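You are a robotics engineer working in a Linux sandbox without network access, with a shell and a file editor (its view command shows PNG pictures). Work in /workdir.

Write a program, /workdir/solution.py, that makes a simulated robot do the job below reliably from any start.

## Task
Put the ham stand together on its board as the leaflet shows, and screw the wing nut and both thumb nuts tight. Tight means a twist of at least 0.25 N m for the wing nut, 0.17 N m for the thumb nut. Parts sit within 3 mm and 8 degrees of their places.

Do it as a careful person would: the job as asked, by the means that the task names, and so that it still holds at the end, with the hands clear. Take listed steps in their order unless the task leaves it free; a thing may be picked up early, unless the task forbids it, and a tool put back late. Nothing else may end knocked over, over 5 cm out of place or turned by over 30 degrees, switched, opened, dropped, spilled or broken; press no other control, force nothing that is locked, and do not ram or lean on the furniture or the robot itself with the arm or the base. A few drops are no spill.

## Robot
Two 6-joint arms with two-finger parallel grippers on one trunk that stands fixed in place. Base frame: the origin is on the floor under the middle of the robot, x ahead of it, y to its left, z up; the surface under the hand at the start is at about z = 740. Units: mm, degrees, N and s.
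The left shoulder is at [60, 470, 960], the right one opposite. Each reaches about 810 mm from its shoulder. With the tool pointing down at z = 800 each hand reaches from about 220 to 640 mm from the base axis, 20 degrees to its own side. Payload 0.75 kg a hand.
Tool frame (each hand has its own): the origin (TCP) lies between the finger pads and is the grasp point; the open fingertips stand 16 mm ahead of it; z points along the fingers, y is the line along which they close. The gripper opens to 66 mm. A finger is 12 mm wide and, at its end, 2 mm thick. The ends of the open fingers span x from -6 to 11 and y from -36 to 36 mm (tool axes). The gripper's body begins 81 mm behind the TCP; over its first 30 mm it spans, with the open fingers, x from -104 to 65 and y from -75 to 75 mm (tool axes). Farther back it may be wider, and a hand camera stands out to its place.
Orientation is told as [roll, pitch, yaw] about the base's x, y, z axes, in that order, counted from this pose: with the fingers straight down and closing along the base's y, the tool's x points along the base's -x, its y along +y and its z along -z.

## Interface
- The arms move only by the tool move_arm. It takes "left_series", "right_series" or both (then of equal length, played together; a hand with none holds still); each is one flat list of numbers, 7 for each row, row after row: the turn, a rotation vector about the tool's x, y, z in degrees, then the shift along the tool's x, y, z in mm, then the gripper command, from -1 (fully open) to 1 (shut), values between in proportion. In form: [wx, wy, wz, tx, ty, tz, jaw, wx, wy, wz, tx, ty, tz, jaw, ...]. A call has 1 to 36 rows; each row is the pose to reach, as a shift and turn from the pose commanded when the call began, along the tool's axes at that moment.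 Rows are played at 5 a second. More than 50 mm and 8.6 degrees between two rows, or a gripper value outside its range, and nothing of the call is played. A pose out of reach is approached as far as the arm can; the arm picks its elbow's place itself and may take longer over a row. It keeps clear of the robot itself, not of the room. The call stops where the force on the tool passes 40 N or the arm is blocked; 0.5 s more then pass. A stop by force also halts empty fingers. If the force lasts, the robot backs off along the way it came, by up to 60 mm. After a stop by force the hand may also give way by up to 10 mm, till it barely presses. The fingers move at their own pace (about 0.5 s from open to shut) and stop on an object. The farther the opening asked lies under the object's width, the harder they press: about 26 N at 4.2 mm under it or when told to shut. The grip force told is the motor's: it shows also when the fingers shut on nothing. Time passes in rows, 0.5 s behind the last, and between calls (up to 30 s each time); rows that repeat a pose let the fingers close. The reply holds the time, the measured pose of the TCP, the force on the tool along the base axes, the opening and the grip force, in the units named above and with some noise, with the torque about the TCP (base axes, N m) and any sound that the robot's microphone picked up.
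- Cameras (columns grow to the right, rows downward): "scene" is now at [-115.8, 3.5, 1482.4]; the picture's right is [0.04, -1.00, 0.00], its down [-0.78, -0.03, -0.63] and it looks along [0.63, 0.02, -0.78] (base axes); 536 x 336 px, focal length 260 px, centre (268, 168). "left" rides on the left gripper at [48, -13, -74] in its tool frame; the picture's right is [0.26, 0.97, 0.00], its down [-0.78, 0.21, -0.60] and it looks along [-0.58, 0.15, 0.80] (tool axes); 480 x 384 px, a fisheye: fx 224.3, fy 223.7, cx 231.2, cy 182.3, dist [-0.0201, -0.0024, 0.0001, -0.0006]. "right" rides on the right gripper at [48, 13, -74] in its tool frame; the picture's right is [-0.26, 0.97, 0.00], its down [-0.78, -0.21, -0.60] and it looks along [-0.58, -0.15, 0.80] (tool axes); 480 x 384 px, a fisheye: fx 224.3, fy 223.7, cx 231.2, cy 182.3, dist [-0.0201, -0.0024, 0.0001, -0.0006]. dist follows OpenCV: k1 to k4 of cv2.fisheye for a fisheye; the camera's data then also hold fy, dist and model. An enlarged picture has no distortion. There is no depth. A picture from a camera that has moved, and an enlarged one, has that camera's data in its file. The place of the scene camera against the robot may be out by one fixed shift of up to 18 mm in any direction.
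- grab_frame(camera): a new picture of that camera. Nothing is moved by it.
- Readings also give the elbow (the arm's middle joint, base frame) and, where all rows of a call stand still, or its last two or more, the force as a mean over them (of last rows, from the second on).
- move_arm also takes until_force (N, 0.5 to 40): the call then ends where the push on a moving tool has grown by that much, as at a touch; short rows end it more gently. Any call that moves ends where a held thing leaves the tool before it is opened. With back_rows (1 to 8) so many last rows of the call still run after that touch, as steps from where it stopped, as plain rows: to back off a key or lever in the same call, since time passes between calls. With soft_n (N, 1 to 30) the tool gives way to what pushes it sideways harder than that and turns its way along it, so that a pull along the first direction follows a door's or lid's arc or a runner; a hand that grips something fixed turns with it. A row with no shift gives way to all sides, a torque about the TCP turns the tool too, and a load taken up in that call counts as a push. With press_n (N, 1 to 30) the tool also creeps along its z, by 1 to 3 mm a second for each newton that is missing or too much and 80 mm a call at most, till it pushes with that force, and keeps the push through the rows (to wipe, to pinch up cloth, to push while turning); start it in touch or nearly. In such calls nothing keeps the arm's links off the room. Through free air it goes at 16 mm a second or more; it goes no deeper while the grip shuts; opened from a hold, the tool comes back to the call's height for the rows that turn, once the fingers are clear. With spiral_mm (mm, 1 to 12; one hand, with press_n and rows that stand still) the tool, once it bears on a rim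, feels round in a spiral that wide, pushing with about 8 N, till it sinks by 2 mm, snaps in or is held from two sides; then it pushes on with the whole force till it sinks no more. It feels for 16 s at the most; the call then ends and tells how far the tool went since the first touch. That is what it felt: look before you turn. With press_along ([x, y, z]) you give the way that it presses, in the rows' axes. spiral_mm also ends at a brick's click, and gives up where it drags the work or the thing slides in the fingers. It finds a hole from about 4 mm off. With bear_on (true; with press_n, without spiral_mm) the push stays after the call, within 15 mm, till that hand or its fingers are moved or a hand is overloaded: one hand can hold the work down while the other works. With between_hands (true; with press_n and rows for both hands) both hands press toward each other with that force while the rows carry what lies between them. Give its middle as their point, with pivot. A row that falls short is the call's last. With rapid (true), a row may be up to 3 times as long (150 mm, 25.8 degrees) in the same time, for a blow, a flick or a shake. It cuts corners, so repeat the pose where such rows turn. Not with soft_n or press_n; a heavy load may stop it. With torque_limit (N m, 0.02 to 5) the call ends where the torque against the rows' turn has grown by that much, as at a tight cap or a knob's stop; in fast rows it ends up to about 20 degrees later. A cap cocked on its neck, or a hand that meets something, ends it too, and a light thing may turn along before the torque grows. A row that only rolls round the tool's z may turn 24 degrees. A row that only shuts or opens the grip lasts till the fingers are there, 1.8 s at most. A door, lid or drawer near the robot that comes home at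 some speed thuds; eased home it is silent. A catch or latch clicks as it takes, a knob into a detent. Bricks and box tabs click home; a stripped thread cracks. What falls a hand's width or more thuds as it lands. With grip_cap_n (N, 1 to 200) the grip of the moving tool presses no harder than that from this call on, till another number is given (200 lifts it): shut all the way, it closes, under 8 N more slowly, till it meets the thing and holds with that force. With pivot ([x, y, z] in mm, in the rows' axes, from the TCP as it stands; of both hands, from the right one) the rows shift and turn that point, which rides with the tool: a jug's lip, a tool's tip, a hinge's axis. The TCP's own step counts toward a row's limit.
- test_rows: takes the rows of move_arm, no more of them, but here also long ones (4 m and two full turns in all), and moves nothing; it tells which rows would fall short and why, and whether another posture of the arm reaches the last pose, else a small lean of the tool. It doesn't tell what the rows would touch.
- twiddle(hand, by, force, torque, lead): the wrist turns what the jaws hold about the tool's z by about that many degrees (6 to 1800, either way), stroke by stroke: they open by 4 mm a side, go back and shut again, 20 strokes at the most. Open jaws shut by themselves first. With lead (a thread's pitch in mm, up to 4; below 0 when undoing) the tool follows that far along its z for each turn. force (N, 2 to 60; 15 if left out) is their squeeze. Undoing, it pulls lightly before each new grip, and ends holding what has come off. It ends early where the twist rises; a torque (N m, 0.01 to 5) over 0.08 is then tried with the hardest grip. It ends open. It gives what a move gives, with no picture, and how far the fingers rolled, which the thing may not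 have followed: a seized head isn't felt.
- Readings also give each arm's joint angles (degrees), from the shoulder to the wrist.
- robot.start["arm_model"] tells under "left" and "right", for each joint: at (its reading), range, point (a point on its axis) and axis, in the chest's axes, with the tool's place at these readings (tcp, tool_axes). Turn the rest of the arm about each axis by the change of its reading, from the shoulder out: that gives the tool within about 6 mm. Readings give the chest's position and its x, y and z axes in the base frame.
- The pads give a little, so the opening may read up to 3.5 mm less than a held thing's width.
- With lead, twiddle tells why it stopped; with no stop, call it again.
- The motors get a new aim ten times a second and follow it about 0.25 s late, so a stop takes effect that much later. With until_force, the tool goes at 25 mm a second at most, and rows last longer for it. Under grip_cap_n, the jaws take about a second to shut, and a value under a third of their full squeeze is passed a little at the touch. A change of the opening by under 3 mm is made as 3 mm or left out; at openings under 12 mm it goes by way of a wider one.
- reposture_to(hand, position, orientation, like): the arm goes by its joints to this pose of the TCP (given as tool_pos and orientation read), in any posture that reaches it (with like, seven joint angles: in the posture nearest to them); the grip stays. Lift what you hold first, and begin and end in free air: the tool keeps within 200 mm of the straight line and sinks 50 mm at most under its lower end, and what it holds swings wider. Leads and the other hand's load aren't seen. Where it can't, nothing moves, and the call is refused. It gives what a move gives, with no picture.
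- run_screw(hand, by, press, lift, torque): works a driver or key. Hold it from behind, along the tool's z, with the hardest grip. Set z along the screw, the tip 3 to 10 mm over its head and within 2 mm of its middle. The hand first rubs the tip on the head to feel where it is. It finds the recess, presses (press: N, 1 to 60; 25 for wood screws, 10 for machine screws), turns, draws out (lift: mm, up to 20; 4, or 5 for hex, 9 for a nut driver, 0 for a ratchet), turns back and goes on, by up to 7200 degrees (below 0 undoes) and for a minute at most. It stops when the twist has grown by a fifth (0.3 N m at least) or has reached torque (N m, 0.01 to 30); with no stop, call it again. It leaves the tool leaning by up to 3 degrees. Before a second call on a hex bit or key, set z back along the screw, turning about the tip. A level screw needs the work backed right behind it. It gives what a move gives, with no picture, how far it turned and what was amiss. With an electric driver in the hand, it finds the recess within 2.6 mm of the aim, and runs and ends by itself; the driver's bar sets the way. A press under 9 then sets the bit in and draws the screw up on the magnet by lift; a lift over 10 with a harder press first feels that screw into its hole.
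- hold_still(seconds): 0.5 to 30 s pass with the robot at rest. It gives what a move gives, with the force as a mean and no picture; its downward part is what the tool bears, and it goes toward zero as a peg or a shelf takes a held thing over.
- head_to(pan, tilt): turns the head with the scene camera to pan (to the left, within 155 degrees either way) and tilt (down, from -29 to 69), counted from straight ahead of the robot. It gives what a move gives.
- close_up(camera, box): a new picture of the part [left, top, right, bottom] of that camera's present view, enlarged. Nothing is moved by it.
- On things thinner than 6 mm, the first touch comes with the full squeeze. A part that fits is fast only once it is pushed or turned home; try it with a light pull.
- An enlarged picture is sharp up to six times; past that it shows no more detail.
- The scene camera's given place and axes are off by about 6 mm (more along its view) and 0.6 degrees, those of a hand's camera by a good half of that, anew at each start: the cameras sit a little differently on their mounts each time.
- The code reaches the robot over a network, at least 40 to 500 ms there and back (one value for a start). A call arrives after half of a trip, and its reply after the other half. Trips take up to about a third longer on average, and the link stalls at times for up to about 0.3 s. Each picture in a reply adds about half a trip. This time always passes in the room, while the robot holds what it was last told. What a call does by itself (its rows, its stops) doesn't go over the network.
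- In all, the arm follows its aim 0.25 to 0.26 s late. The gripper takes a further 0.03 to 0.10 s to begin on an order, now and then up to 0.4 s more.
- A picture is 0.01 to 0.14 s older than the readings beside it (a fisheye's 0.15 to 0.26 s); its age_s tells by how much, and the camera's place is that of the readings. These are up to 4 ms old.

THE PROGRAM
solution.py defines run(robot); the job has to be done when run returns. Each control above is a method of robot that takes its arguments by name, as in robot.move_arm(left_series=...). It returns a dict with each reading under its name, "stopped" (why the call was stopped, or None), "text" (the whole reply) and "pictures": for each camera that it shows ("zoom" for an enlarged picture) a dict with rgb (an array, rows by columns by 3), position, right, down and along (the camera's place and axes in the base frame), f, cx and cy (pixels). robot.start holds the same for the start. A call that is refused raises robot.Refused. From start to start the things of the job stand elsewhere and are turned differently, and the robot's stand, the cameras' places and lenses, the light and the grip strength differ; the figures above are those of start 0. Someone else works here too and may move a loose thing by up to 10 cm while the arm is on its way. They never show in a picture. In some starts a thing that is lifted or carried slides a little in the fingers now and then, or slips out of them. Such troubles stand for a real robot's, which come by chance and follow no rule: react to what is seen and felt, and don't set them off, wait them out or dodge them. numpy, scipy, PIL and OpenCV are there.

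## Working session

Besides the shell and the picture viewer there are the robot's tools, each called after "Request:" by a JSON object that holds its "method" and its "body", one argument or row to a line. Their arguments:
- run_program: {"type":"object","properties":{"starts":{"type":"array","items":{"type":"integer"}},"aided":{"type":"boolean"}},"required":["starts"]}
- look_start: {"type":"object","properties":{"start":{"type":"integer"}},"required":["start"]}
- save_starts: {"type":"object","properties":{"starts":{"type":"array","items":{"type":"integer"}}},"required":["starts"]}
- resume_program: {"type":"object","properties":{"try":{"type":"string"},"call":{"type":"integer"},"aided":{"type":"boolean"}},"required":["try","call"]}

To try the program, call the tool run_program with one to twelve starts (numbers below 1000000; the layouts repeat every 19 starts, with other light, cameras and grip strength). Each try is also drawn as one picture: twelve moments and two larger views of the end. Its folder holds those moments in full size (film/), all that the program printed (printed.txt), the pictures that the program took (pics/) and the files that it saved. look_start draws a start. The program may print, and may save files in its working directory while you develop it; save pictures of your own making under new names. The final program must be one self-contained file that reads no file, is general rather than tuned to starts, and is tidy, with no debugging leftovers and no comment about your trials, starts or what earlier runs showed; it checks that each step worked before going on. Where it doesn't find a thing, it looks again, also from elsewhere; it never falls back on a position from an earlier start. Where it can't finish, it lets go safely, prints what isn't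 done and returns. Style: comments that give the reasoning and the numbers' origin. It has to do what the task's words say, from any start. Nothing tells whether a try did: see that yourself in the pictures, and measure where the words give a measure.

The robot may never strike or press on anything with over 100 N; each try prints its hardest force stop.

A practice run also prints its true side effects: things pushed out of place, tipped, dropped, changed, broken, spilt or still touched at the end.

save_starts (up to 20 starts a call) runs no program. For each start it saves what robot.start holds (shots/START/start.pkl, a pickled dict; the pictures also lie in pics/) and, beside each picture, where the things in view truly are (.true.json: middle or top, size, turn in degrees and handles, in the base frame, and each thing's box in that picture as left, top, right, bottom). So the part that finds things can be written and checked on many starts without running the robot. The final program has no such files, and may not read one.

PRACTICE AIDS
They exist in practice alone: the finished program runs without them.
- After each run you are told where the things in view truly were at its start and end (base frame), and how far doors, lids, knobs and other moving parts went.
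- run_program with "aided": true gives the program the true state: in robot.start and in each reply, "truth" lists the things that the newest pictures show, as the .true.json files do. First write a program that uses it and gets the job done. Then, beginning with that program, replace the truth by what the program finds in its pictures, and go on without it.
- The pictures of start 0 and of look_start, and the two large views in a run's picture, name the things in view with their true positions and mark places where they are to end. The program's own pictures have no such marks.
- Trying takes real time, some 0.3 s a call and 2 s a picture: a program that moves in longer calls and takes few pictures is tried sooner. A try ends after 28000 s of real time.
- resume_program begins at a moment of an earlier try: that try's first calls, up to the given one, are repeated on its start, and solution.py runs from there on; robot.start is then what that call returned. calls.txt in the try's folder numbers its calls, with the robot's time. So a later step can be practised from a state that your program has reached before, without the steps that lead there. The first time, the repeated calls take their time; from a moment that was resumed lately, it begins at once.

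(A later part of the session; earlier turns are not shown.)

```bash
cd /workdir; ls; ls dev; wc -l dev/*.py
```

```text
dev
dev_v5
layouts.txt
mont.py
pics
runs
shots
solution.py
start0
a_geom.py
b_shapes.py
build.py
c_vision.py
cams.pkl
d_table.py
dims.py
dry.sh
e_hand.py
ed.py
f_plan.py
fitd.py
g_layout.py
h_eyes.py
i_job.py
kin.py
lg.sh
mon.sh
mv.py
off.py
res.sh
s_drag.py
s_fric.py
script.py
shapes_d.py
surv.py
t1.py
t10.py
t11.py
t12.py
t13.py
t14.py
t15.py
t16.py
t17.py
t18.py
t19.py
t2.py
t3.py
t4.py
t5.py
t6.py
t7.py
t8.py
t9.py
tr.sh
vs.py
x0.py
x1.py
x2.py
z_dev.py
   167 dev/a_geom.py
   145 dev/b_shapes.py
     9 dev/build.py
   285 dev/c_vision.py
   216 dev/d_table.py
    24 dev/dims.py
   324 dev/e_hand.py
     4 dev/ed.py
   265 dev/f_plan.py
    51 dev/fitd.py
   190 dev/g_layout.py
   100 dev/h_eyes.py
   587 dev/i_job.py
    15 dev/kin.py
     7 dev/mv.py
     9 dev/off.py
    14 dev/s_drag.py
    25 dev/s_fric.py
     4 dev/script.py
    69 dev/shapes_d.py
    12 dev/surv.py
    32 dev/t1.py
    35 dev/t10.py
    60 dev/t11.py
    10 dev/t12.py
    56 dev/t13.py
    18 dev/t14.py
    14 dev/t15.py
    17 dev/t16.py
     9 dev/t17.py
    16 dev/t18.py
    10 dev/t19.py
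    21 dev/t2.py
     7 dev/t3.py
    15 dev/t4.py
    20 dev/t5.py
    25 dev/t6.py
    44 dev/t7.py
    20 dev/t8.py
    13 dev/t9.py
     5 dev/vs.py
    29 dev/x0.py
     7 dev/x1.py
    18 dev/x2.py
   134 dev/z_dev.py
  3157 total
```

```bash
cd /workdir/dev; cat i_job.py
```

```text
# ---------------------------------------------------------------------------
# The job
# ---------------------------------------------------------------------------
WRIST_SWING = 120   # degrees either way; beyond, the gripper's bracket comes under the forearm


class Job:
    def __init__(self, robot):
        self.robot, self.belief = robot, Belief()
        self.hands = [Hand(robot, self.belief, side) for side in ("left", "right")]
        self.table = Table(self.belief)
        self.layout = Layout(self.table, self.hands)
        self.eyes = Eyes(robot, self.table, self.hands)
        self.oriented = False
        self.stand = [self.table.board]     # the board and what is on it so far
        self.slack = None                   # a nut that is on its thread but not yet tight
        self.hops = collections.Counter()   # how often each part has been moved about
        self.misses = collections.Counter() # how often a hand didn't see a part where it was expected
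        self.sought = set()                 # parts that the hands have looked for
        self.ready = set()                  # parts that can go to their seats from where they lie

    # --- Getting about ---
    def other(self, hand):
        return self.hands[hand is self.hands[0]]

    def room(self, hand):
        load = carry(hand.held.value, points_on_shape(hand.held.shape, 12)) if hand.held else None
        bodies = self.layout.bodies(hand.held) + self.other(hand).bodies()
        return Room(hand, bodies, max(hand.width, 0 if hand.shut else hand.opening), load)

    def travel(self, hand, goal):
        target = joint_angles(hand.shoulder, goal)
        for lift in (0, 45):    # out of a tight place the way may lead straight up
            if lift:
                hand.lift(lift)
            room = self.room(hand)
            for margin, scatter in ((18, 0), (15, 60), (6, 0), (6, 100)) if room.gaps(target).min() > 0 else ():
                way = room.route(hand.true_q, target, margin, scatter)
                if way:
                    note("travel", hand.side, goal[:3, 3].round(), "via", len(way) - 2, margin, level=2)  # DEV
                    return hand.follow(way)
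        raise Trouble(f"the {hand.side} hand finds no free way")

    def park(self, hand):
        """Out of the other hand's way and of the scene camera's view."""
        goal = pose((250, 560 * hand.sign, 1100), DOWN)
        if gap(hand.T, goal)[0] > 50:
            self.travel(hand, goal)

    # --- Finding ---
    def get_bearings(self):
        table = self.table
        unknown = Shape()
        unknown.box((150, 900), (-700, 700), (TABLE_Z, TABLE_Z + ROD_TOP + 10))     # all that the table may hold
        table.clutter = [Body(np.eye(4), unknown)]
        view, tints = self.take_stock()
        if not table.board.found:
            self.search(table.board)
        for hand in self.hands:
            self.introduce(hand)
        table.map_ground(view, tints)
        note("ground", table.edge, "board", table.board.T[:3, 3].round(1), yaw_of(table.board.T) / DEG)  # DEV
        self.layout.plan_board()
        self.oriented = True

    def take_stock(self):
        """With the hands out of the way, check every thing and find those that have moved."""
        table = self.table
        for hand in self.hands:
            self.park(hand)
        view = self.eyes.survey()
        tints = table.tints(view)
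        loose = [t for t in table.things if t.parent is None]
        for thing in loose:
            if thing.found and not self.eyes.look_at(self.eyes, thing):
                thing.found = False
        lost = [t for t in loose if not t.found]
        for thing in lost:
            if self.misses[thing] % 3 < 2:      # if the hand keeps missing what the head finds, let it search
                table.find(view, thing, tints)
            note("found", thing.name, thing.found, thing.T[:3, 3].round(), level=2)  # DEV
        table.map_ground(view, tints)
        if lost:
            self.ready.clear()
        if table.board in lost and self.oriented and len(self.stand) == 1:
            self.layout.plan_board()
        return view, tints

    def search(self, thing):
        """Go over the table with the hands' cameras, beginning where the thing was last seen."""
        points = [np.array([x, y, TABLE_Z]) for x in (290, 500) for y in range(-500, 501, 200)]
        for point in sorted(points, key=lambda p: norm(p - thing.T[:3, 3])):
            hand = self.layout.nearest_hand(pose(point))
            self.park(self.other(hand))
            goal = vantage(self.room(hand), point, 260)
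            if goal is not None:
                self.travel(hand, goal)
                view = self.eyes.zoom(hand, point, max(150, thing.kind.radius))
                if self.table.find(view, thing, self.table.tints(view), hand.bodies()):
                    note("searched", thing.name, thing.T[:3, 3].round())  # DEV
                    return
        raise Trouble(f"the {thing.name} is nowhere to be seen")

    def introduce(self, hand):
        """Let a hand learn its camera's mount and, from the board, its joints' errors."""
        board = self.table.board
        ends = [carry(board.T, (x, 0, BOARD_TOP)) for x in (-110, 90)]
        point = min(ends, key=lambda p: norm(p - hand.shoulder))
        for bearing in (-35, 35):
            goal = vantage(self.room(hand), point, 240, bearing)
            if goal is not None:
                self.travel(hand, goal)
                self.eyes.see(self.eyes.zoom(hand, point, 170), [board])
                if hand.fingers.doubt(hand.camera, hand.T[:3, 3]) > 0.7:
                    self.eyes.learn_mount(hand)
        self.park(hand)

    # --- Taking and setting down ---
    def close_in(self, hand, thing, grip, look):
        """Bring the open fingers about a thing, guided by look(), and shut them."""
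        def behold():
            if not look():
                self.misses[thing] += 1
                thing.found = thing in self.stand
                raise Trouble(f"the {thing.name} is out of sight")

        hand.opening = grip.opening
        self.travel(hand, shifted(thing.T @ grip.pose, UP * (grip.rise + LOOK_HEIGHT)))
        behold()
        hand.arrive(shifted(thing.T @ grip.pose, UP * grip.rise), 10, tolerance=2.5, tries=2)
        for attempt in range(4):
            behold()
            if hand.miss(thing.T @ grip.pose) < 1.4 + 0.3 * attempt:
                break
            hand.arrive(thing.T @ grip.pose, grip.rise, tolerance=1.2, tries=3)
        note("grasp", thing.name, "miss", carry(inv(hand.T) @ thing.T @ grip.pose, grip.contact) - grip.contact, gap(hand.T, thing.T @ grip.pose)[1], level=2)  # DEV
        hand.grip()
        note("width", hand.width, "of", grip.width, STATE.reply[hand.side + "_finger_force"], level=2)  # DEV
        if not -5 < hand.width - grip.width < 2.5:
            raise Trouble(f"the grip on the {thing.name} failed")

    def take(self, thing, transfer):
        """Get hold of a thing with the hand and the grip of this Transfer."""
        hand, grip = transfer.hand, transfer.grip
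        self.close_in(hand, thing, grip, lambda: self.eyes.look_at(hand, thing))
        transfer.source = thing.T
        # The jaws centre the thing and square it up; along the pads it stays where it was.
        contact = pose(grip.contact)
        off = inv(hand.T @ contact) @ thing.T @ grip.pose @ contact
        off = pose(off[:3, 3] * (1, 0, 1), rot(rotvec(off) * (0, 1, 0)))
        thing.put(contact @ off @ inv(grip.pose @ contact), np.zeros(6), hand)
        thing.loosen(np.r_[1.0, 0.4, 1.0, np.radians([1.2, 1.5, 1.2])], contact)
        hand.held, hand.transfer = thing, transfer

    def fetch(self, thing, transfer):
        hand = transfer.hand
        note("fetch", thing.name, hand.side, "lean", transfer.grip.lean, "w", transfer.grip.width, "cost", round(transfer.cost, 1), thing.T[:3, 3].round(), "to", transfer.target[:3, 3].round())  # DEV
        self.park(self.other(hand))
        self.take(thing, transfer)
        self.ready.discard(thing)
        if transfer.to_seat:    # of the ways that it can lie on its seat, the planned one now counts as unturned
            turn = -yaw_of(inv(self.layout.seat_pose(thing, planned=True)) @ transfer.target)
            thing.turn(turn)
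            transfer.turn(turn)
        hand.lift(35)
        self.check_load(hand)

    def check_load(self, hand, view=None):
        """See how the held thing lies; it can slide along the pads and turn between them."""
        thing, contact = hand.held, pose(hand.transfer.grip.contact)
        still, loose = np.array([(0.5, 0.03, 0.5, 0.1, 0.8, 0.2), (4, 0.3, 4, 3, 7, 3)]) * np.repeat((1, DEG), 3)

        def allow(guess):
            sigma, slide, turn = guess
            thing.value = contact @ pose(R=rot((0, turn * DEG, 0))) @ inv(contact) @ thing.value @ flat(z=slide)
            thing.loosen(sigma, contact)

        slides = [s for s in (0, -12, 12, -24, 24, -36, 36) if abs(s) < thing.kind.height / 2]
        guesses = [(still, 0, 0)] + [(loose, slide, turn) for turn in (0, -18, 18) for slide in slides]
        if not self.eyes.insist(view or self.eyes.zoom(hand, self.eyes.outline(thing), 18), [thing], allow, guesses):
            raise Trouble(f"the {thing.name} isn't in the hand as it should be")
        note("in hand", carry(hand.held.value, (0, 0, 0)).round(1), round(hand.width, 1), level=3)  # DEV

    def let_go(self, hand, parent=None):
        hand.relax()    # or the push would drive the fingertips into the ground
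        thing, hand.held = hand.held, None
        thing.ride(parent)
        thing.loosen(spread(1.0, 1.0, 1.0, 1.5 * bool(thing.kind.period)))
        hand.release()
        hand.lift(max(hand.transfer.grip.rise, self.eyes.outline(thing)[:, 2].max() - hand.T[2, 3] + FINGERTIP) + 15)

    def set_down(self, hand):
        thing, target = hand.held, hand.transfer.target

        def tool_at(height):
            return shifted(target, UP * height) @ inv(thing.value)

        self.travel(hand, tool_at(35))
        with contextlib.suppress(Trouble):      # unseen, it can still be set down by feel
            self.check_load(hand)
        hand.arrive(tool_at(10), 12, tolerance=3, tries=2)
        self.touch_down(hand, thing.T[2, 3] - target[2, 3])
        self.let_go(hand)
        rest = thing.T
        thing.put(flat(*rest[:2, 3], target[2, 3], yaw_of(rest)), np.zeros(6))
        thing.loosen(spread(6, 0.4, 0.2, 4 * bool(thing.kind.period)))
        if not self.eyes.look_at(hand, thing):
            raise Trouble(f"the {thing.name} isn't where it was put")

    def touch_down(self, hand, height):
        """Lower the hand by about height, until it trails its aim by 3.5 mm: a push of some 5 N."""
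        start, aimed = hand.T[2, 3], 0.0
        for step in [height + 3.0] + [3.0] * 6:
            hand.sink(step, 4.0)
            aimed += step
            note("touch", aimed, start - hand.T[2, 3], level=2)  # DEV
            if aimed - (start - hand.T[2, 3]) > 3.5:
                return
        raise Trouble("nothing met the hand on its way down")

    def drag_board(self):
        board, layout = self.table.board, self.layout
        pair = layout.plan_drag()
        if pair is None:
            raise Trouble("the board can't be taken")
        note("drag", [(t.grip.lean, round(float(t.cost), 1)) for t in pair], layout.way[0][:3, 3].round(), yaw_of(layout.way[0]) / DEG)  # DEV
        for transfer in pair:
            hand, grip = transfer.hand, transfer.grip
            self.close_in(hand, board, grip, lambda: self.look_at_stand(hand, carry(board.T @ grip.pose, grip.contact), 80))
        holds = {hand: inv(board.T) @ hand.T for hand in self.hands}
        poses = [between(board.T, layout.way[0], share) for share in np.linspace(0, 1, 17)[1:]]
        try:
            play_together({hand: hand.aims_along([hand.joints_for(T @ hold) for T in poses])
                           for hand, hold in holds.items()}, 16.0)
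            layout.way.pop(0)
        except Stopped:
            pass    # a pin got away: what is left of this leg is done with a new grip
        # The board now lies where the two grips have got to.
        was, now = (np.array([T[:3, 3] for T in ends]) for ends in (holds.values(), [h.T for h in self.hands]))
        turn = flat(yaw=np.arctan2(*(now[1] - now[0])[1::-1]) - np.arctan2(*(was[1] - was[0])[1::-1]))
        board.value = shifted(turn, np.r_[(now - carry(turn, was)).mean(0)[:2], TABLE_Z])
        board.loosen(spread(7, 0.2, 0.05, 2))
        for transfer in pair:
            hand = transfer.hand
            hand.glide(hand.T)      # ease the pull off before letting go
            hand.release()
        for transfer in pair:
            transfer.hand.lift(35)
            self.look_at_stand(transfer.hand, carry(board.T @ transfer.grip.pose, transfer.grip.contact), 120)
        self.look_at_stand(self.eyes, board.T[:3, 3], 230)
        note("dragged", board.T[:3, 3], yaw_of(board.T) / DEG)  # DEV

    # --- Putting parts on the stand ---
    def look_at_stand(self, source, point, radius):
        return self.see_stand(self.eyes.zoom(source, point, radius))

    def see_stand(self, view, *more):
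        """The board slides under a light touch, with all that is on it, and the parts shift in their play."""
        def allow(share):
            self.table.board.loosen(spread(5, 0.2, 0.05, 2) * share ** 2)
            for thing in self.stand[1:]:
                thing.loosen(self.layout.seats[thing].play * share)

        return self.eyes.insist(view, self.stand + list(more), allow, (0.2, 1.0))

    def watch(self, hand):
        """See the held part against its seat, from the hand and from the head."""
        thing = hand.held
        entry = self.layout.seats[thing].entry
        points = np.vstack([self.eyes.outline(thing), carry(self.layout.seat_pose(thing), np.outer([entry, min(0, entry - 50)], UP))])
        view = self.eyes.zoom(hand, points, 35)
        self.check_load(hand, view)
        if not any([self.see_stand(view), self.see_stand(self.eyes.zoom(self.eyes, points, 20), thing)]):
            raise Trouble("the stand is out of sight")

    def tool_for(self, thing, height):
        return self.layout.seat_pose(thing) @ pose(UP * height) @ inv(thing.value)

    def line_up(self, hand, aside):
        """Bring the held part to rest 3 mm over its pins, true to about half of what their taper catches."""
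        thing = hand.held
        entry, tolerance = self.layout.seats[thing].entry, 0.7 if thing.kind in THREADS else 1.0
        for attempt in range(7):
            self.watch(hand)
            goal = shifted(self.tool_for(thing, entry + 3), aside)
            note("line up", thing.name, self.layout.offset(thing)[:3, 3] - UP * entry, "miss", round(hand.miss(goal), 2), "doubt", thing.doubt(self.layout.seats[thing].base, thing.T[:3, 3]), level=2)  # DEV
            if hand.miss(goal) < tolerance + 0.1 * attempt:
                return
            hand.arrive(goal, HOVER - 3, tolerance=0.8 * tolerance)

    def bring(self, hand):
        """Carry the held part over its seat."""
        thing = hand.held
        seat = self.layout.seats[thing]
        if thing.kind in THREADS:       # wound back, for a whole first stroke
            seat.T = seat.T @ flat(yaw=joint_angles(hand.shoulder, self.tool_for(thing, seat.entry))[5] + WRIST_SWING * DEG)
        if thing.kind in (ARM, BAR):    # these hide their seats from the hand's camera: look from beside first
            self.travel(hand, self.tool_for(thing, seat.entry + HOVER + 10) @ pose((0, -60 * hand.sign, 0)))
            self.watch(hand)
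        self.travel(hand, self.tool_for(thing, seat.entry + HOVER))

    def enter(self, hand):
        """Get the held part onto its pins. If it lands on their tips, try a little to each side."""
        thing, layout = hand.held, self.layout
        entry = layout.seats[thing].entry
        for aside in [(0, 0, 0)] * 2 + ring_of(1.4, 0)[::2]:
            self.line_up(hand, aside)
            hand.sink(layout.height(thing) - entry + 8, 3.0)
            note("entered", thing.name, layout.offset(thing)[:3, 3], "of", entry, hand.upthrust, level=2)  # DEV
            self.watch(hand)
            if layout.height(thing) < entry - 2.5:
                return
            hand.lift(HOVER)
        raise Trouble(f"the {thing.name} doesn't go on")

    def lower(self, hand):
        """Slide the held part down to its seat, or a nut to its thread. A pin's tip catches in the
        hole when the part is pushed aside; it comes free when the hand eases off."""
        thing, layout = hand.held, self.layout
        rest = THREADS[thing.kind].length if thing.kind in THREADS else 0.0
        for _ in range(8):
            if layout.height(thing) < rest + 12:
                break
            try:
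                hand.glide(self.tool_for(thing, max(rest + 7, layout.height(thing) - 60)), 5.0, until_force=8)
            except Stopped:
                hand.relax()
                hand.lift(4)
            self.watch(hand)
            note("lowered", thing.name, layout.offset(thing)[:3, 3], rotvec(layout.offset(thing)) / DEG, hand.upthrust, level=2)  # DEV
        for attempt in range(3):
            if attempt:
                hand.relax()
                hand.lift(4)
            self.touch_down(hand, np.clip(layout.height(thing) - rest, 0, 12))
            self.watch(hand)
            note("down", thing.name, layout.offset(thing)[:3, 3], rotvec(layout.offset(thing)) / DEG, hand.upthrust, level=2)  # DEV
            if layout.height(thing) < rest + 2:
                return

    def fit(self, hand):
        thing, transfer = hand.held, hand.transfer
        self.bring(hand)
        self.enter(hand)
        for attempt in range(3):
            if attempt:     # it hangs on its pins: take hold again
                self.take(thing, transfer)
                self.stand.remove(thing)
            # On its pins a part must not be carried off. Whatever happens, it is let go and looked at.
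            with contextlib.suppress(Trouble):
                self.lower(hand)
                if thing.kind in THREADS:       # half a turn under the push takes the thread
                    hand.roll(180, 8.0, pivot=thing.value[0, 3], torque_limit=0.15)
            self.stand.append(thing)
            self.slack = thing if thing.kind in THREADS else None
            self.let_go(hand, self.layout.seats[thing].base)
            if not any([self.inspect(source, thing) for source in (hand, self.eyes)]):
                raise Trouble(f"the {thing.name} doesn't show on its seat")
            note("fitted", thing.name, self.layout.offset(thing)[:3, 3], rotvec(self.layout.offset(thing)) / DEG)  # DEV
            if self.slack or self.layout.height(thing) < 2.2:
                return self.shake()
        raise Trouble(f"the {thing.name} doesn't go down")

    def inspect(self, source, thing):
        """Whether a part shows on the stand: where it is believed to be, or else on its seat."""
        def allow(guess):
            if guess:
                self.layout.settle(thing)
                thing.loosen(spread(0.5, guess, 1.0, 0))

        view = self.eyes.zoom(source, self.eyes.outline(thing), 35)
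        self.see_stand(view)
        return self.eyes.insist(view, [thing], allow, (0, 2, 10))

    def confirm(self, thing):
        """Whether a part shows on the stand, to the head or else to a hand from close by."""
        if self.inspect(self.eyes, thing):
            return True
        hand = self.layout.nearest_hand(thing.T)
        goal = vantage(self.room(hand), thing.middle, 150)
        if goal is not None:
            self.travel(hand, goal)
        return self.inspect(hand, thing)

    def shake(self):
        """After a push on the stand, all its parts lie somewhere in their play."""
        height = self.slack and np.clip(self.layout.height(self.slack), 0, self.layout.seats[self.slack].entry)
        for thing in self.stand[1:]:
            self.layout.settle(thing, height if thing is self.slack else 0.0)
        if self.slack:
            self.slack.loosen(spread(0, 1.0, 0, 10 * bool(self.slack.kind.period)))
        self.table.board.loosen(spread(1.0, 0, 0, 0.3))

    # --- Screwing the nuts down ---
    def turning_pose(self, hand, nut):
        """The tool about the nut and wound back, the fingertips 4.5 mm over the nut's seat.
        From there the pads reach the nut all the way down. The wings lie between the fingers."""
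        T = self.layout.seat_pose(nut) @ flat(z=4.5 + FINGERTIP, yaw=yaw_of(self.layout.offset(nut))) @ pose(R=DOWN)
        wound = joint_angles(hand.shoulder, T)[5] + WRIST_SWING * DEG
        return T @ flat(yaw=-wound + (wound % nut.kind.period if nut.kind.period else 0)) @ flat(-THREADS[nut.kind].pad_x)

    def wind_back(self, hand, nut):
        """Open the jaws, turn them back, and bring them true to the nut as it is seen."""
        hand.release()
        for attempt in range(4):
            goal = self.turning_pose(hand, nut)
            off, turn = goal[:3, 3] - hand.T[:3, 3], (hand.joints_for(goal)[5] - hand.q[5]) / DEG
            note("wound", self.layout.offset(nut)[:3, 3], "yoke", yaw_of(self.layout.offset(self.table.yoke)) / DEG, "hand", -off @ goal[:3, :3], round(turn), level=2)  # DEV
            if attempt and norm(off) < 2.0 and abs(turn) < 6:
                return
            if abs(turn) > 6:   # the rolling shakes the joints loose, so they follow even a small shift
                hand.roll(turn, shift=off)
            else:
                hand.arrive(goal, 6, tolerance=1.2)
                hand.relax()
            if not self.look_at_stand(hand, nut.middle, 55):
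                raise Trouble(f"the {nut.name} is out of sight")

    def stroke(self, hand, nut, slow):
        """Turn the nut until the wrist is at its end or the twist rises; True on the latter.
        A quick stroke overshoots its limit, so that is set low."""
        thread, start = THREADS[nut.kind], hand.q[5]
        pace = 3.0 if slow else 8.0 if thread.pad_x else 23.0
        hand.grip()
        if self.layout.height(nut) > thread.length - 0.5:   # the thread may not have taken yet
            hand.sink(3, 3.0)
        met = hand.roll(min(WRIST_SWING - start / DEG, 30 * pace), pace, pivot=thread.pad_x,
                        torque_limit=thread.torque if slow else 0.12)
        turned = hand.q[5] - start
        nut.value = nut.value @ flat(z=-thread.pitch * turned / (2 * np.pi), yaw=-turned)
        self.shake()
        return met

    def tighten(self, nut):
        hand, rise = self.layout.nearest_hand(nut.T), nut.kind.height + 15
        hand.opening = THREADS[nut.kind].opening
        self.travel(hand, shifted(self.turning_pose(hand, nut), UP * rise))
        self.look_at_stand(hand, nut.middle, 55)
        hand.arrive(self.turning_pose(hand, nut), rise, tolerance=1.2)
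        hand.relax()
        slow, turns = False, 0.0
        for _ in range(22):     # twice what the thread's length takes
            self.wind_back(hand, nut)
            start = hand.q[5]
            met = self.stroke(hand, nut, slow)
            turns += (hand.q[5] - start) / (2 * np.pi)
            if met and slow:
                break
            slow = met
        else:
            raise Trouble(f"the {nut.name} doesn't get tight")
        hand.release()
        hand.lift(rise)
        self.inspect(hand, nut)
        note("tight", nut.name, turns, self.layout.offset(nut)[:3, 3], "yoke", yaw_of(self.layout.offset(self.table.yoke)) / DEG)  # DEV
        if self.layout.height(nut) > 2.5 and turns < 3.5:   # it takes five to six to get there
            raise Trouble(f"the {nut.name} binds above its seat")
        self.slack = None
        self.shake()

    # --- The order of work ---
    @property
    def waiting(self):
        return [t for t in self.layout.seats if t not in self.stand]

    def advance(self):
        """Do the next thing that is to be done."""
        if not self.oriented:
            return self.get_bearings()
        for hand in self.hands:
            if hand.held:
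                return self.fit(hand) if hand.transfer.to_seat else self.set_down(hand)
        if self.slack:
            return self.tighten(self.slack)
        for thing in self.waiting:      # what isn't found could be in the way
            if not thing.found and (thing is self.waiting[0] or thing not in self.sought):
                self.sought.add(thing)
                return self.search(thing)
        if self.layout.way:
            return self.move_board()
        # Once the yoke is up, an arm can hardly reach across the stand: the last parts are passed over before.
        for thing in self.waiting if self.waiting[0] is self.table.yoke else self.waiting[:1]:
            transfer = thing.found and thing not in self.ready and self.plan_detour(thing)
            if transfer:
                self.hops[thing] += 1
                return self.fetch(thing, transfer)
        thing = self.waiting[0]
        transfer = self.layout.plan_step(thing, thing.T)
        if transfer is None:
            self.ready.clear()
            raise Trouble(f"no hand can take the {thing.name} to its place")
        transfer.to_seat = True
        self.fetch(thing, transfer)

    def move_board(self):
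        layout = self.layout
        for thing in self.waiting:
            if thing.found and layout.is_swept(thing, thing.T):
                transfer = layout.plan_move(thing, layout.spots(thing, [layout.nearest_hand(thing.T)]))
                return self.fetch(thing, transfer) if transfer else layout.plan_board(fixed=thing)
        self.drag_board()

    def plan_detour(self, thing):
        """A Transfer to a handier place, if the part can't well go to its seat from where it lies."""
        layout = self.layout
        step = None if layout.is_on_board(thing) else layout.plan_step(thing, thing.T)
        if (step is None or step.cost > AWKWARD + 3) and self.hops[thing] < 6:
            hop = layout.plan_hop(thing)
            if hop and (step is None or hop.cost < step.cost - 2):
                return hop
        if step:
            self.ready.add(thing)
        return None

    def recover(self):
        """After a trouble: ease off, get clear, and see how things stand."""
        for hand in self.hands:
            hand.relax()
            if hand.held and hand.width < hand.transfer.grip.width - 6:     # it has slipped out
                self.lose(hand.held)
                hand.held = None
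            if hand.held:
                hand.transfer.troubles += 1
                if hand.transfer.troubles > 1 and hand.held.kind is not YOKE:   # begin anew with a fresh grip
                    hand.transfer.reverse()
            elif hand.shut:
                hand.release()
            if hand.T[2, 3] < 1060:
                hand.lift(30)
        if self.oriented:
            self.take_stock()
            last = self.stand[-1]
            if last is not self.table.board and not self.confirm(last):
                self.lose(self.stand.pop())
                self.slack = None

    def lose(self, thing):
        thing.put(thing.T, np.zeros(6))
        thing.found = False

    def withdraw(self):
        """Put back what a hand still holds, and take both hands away."""
        for hand in self.hands:
            for _ in range(3):
                try:
                    if hand.held:
                        hand.transfer.reverse()
                        self.set_down(hand)
                    self.park(hand)
                    break
                except (Trouble, self.robot.Refused):
                    hand.anchor()

    def report(self):
        """Hold each part against the task's measures, as far as the head's camera can tell."""
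        faults = [f"the {thing.name} isn't on the stand" for thing in self.waiting]
        for thing in self.stand[1:]:
            seen = self.inspect(self.eyes, thing)
            mm, degrees = gap(self.layout.offset(thing), np.eye(4))
            note("report", thing.name, seen, self.layout.offset(thing)[:3, 3], degrees)  # DEV
            if thing is self.slack:
                faults.append(f"the {thing.name} isn't tight")
            elif not seen or mm > 3 or (degrees > 8 and thing.kind not in THREADS):
                faults.append(f"the {thing.name} doesn't show in its place")
        print("Not done: " + "; ".join(faults) if faults else "The ham stand is put together and its nuts are tight.")


def run(robot):
    job = Job(robot)
    troubles, troubled = collections.Counter(), False     # counted by how far the job had got
    while (job.waiting or job.slack) and max(troubles.values(), default=0) < 6:
        try:
            if troubled:
                job.recover()
            troubled = False
            job.advance()
            progress(job)  # DEV
        except (Trouble, robot.Refused) as trouble:
            print("Trouble:", trouble)
            note("TROUBLE", trouble, [f.name for f in traceback.extract_tb(trouble.__traceback__)[2:6]])  # DEV
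            troubles[len(job.stand), job.slack] += 1
            troubled = True
            if troubles[len(job.stand), job.slack] >= 3: break  # DEV
    job.withdraw()
    job.report()
```

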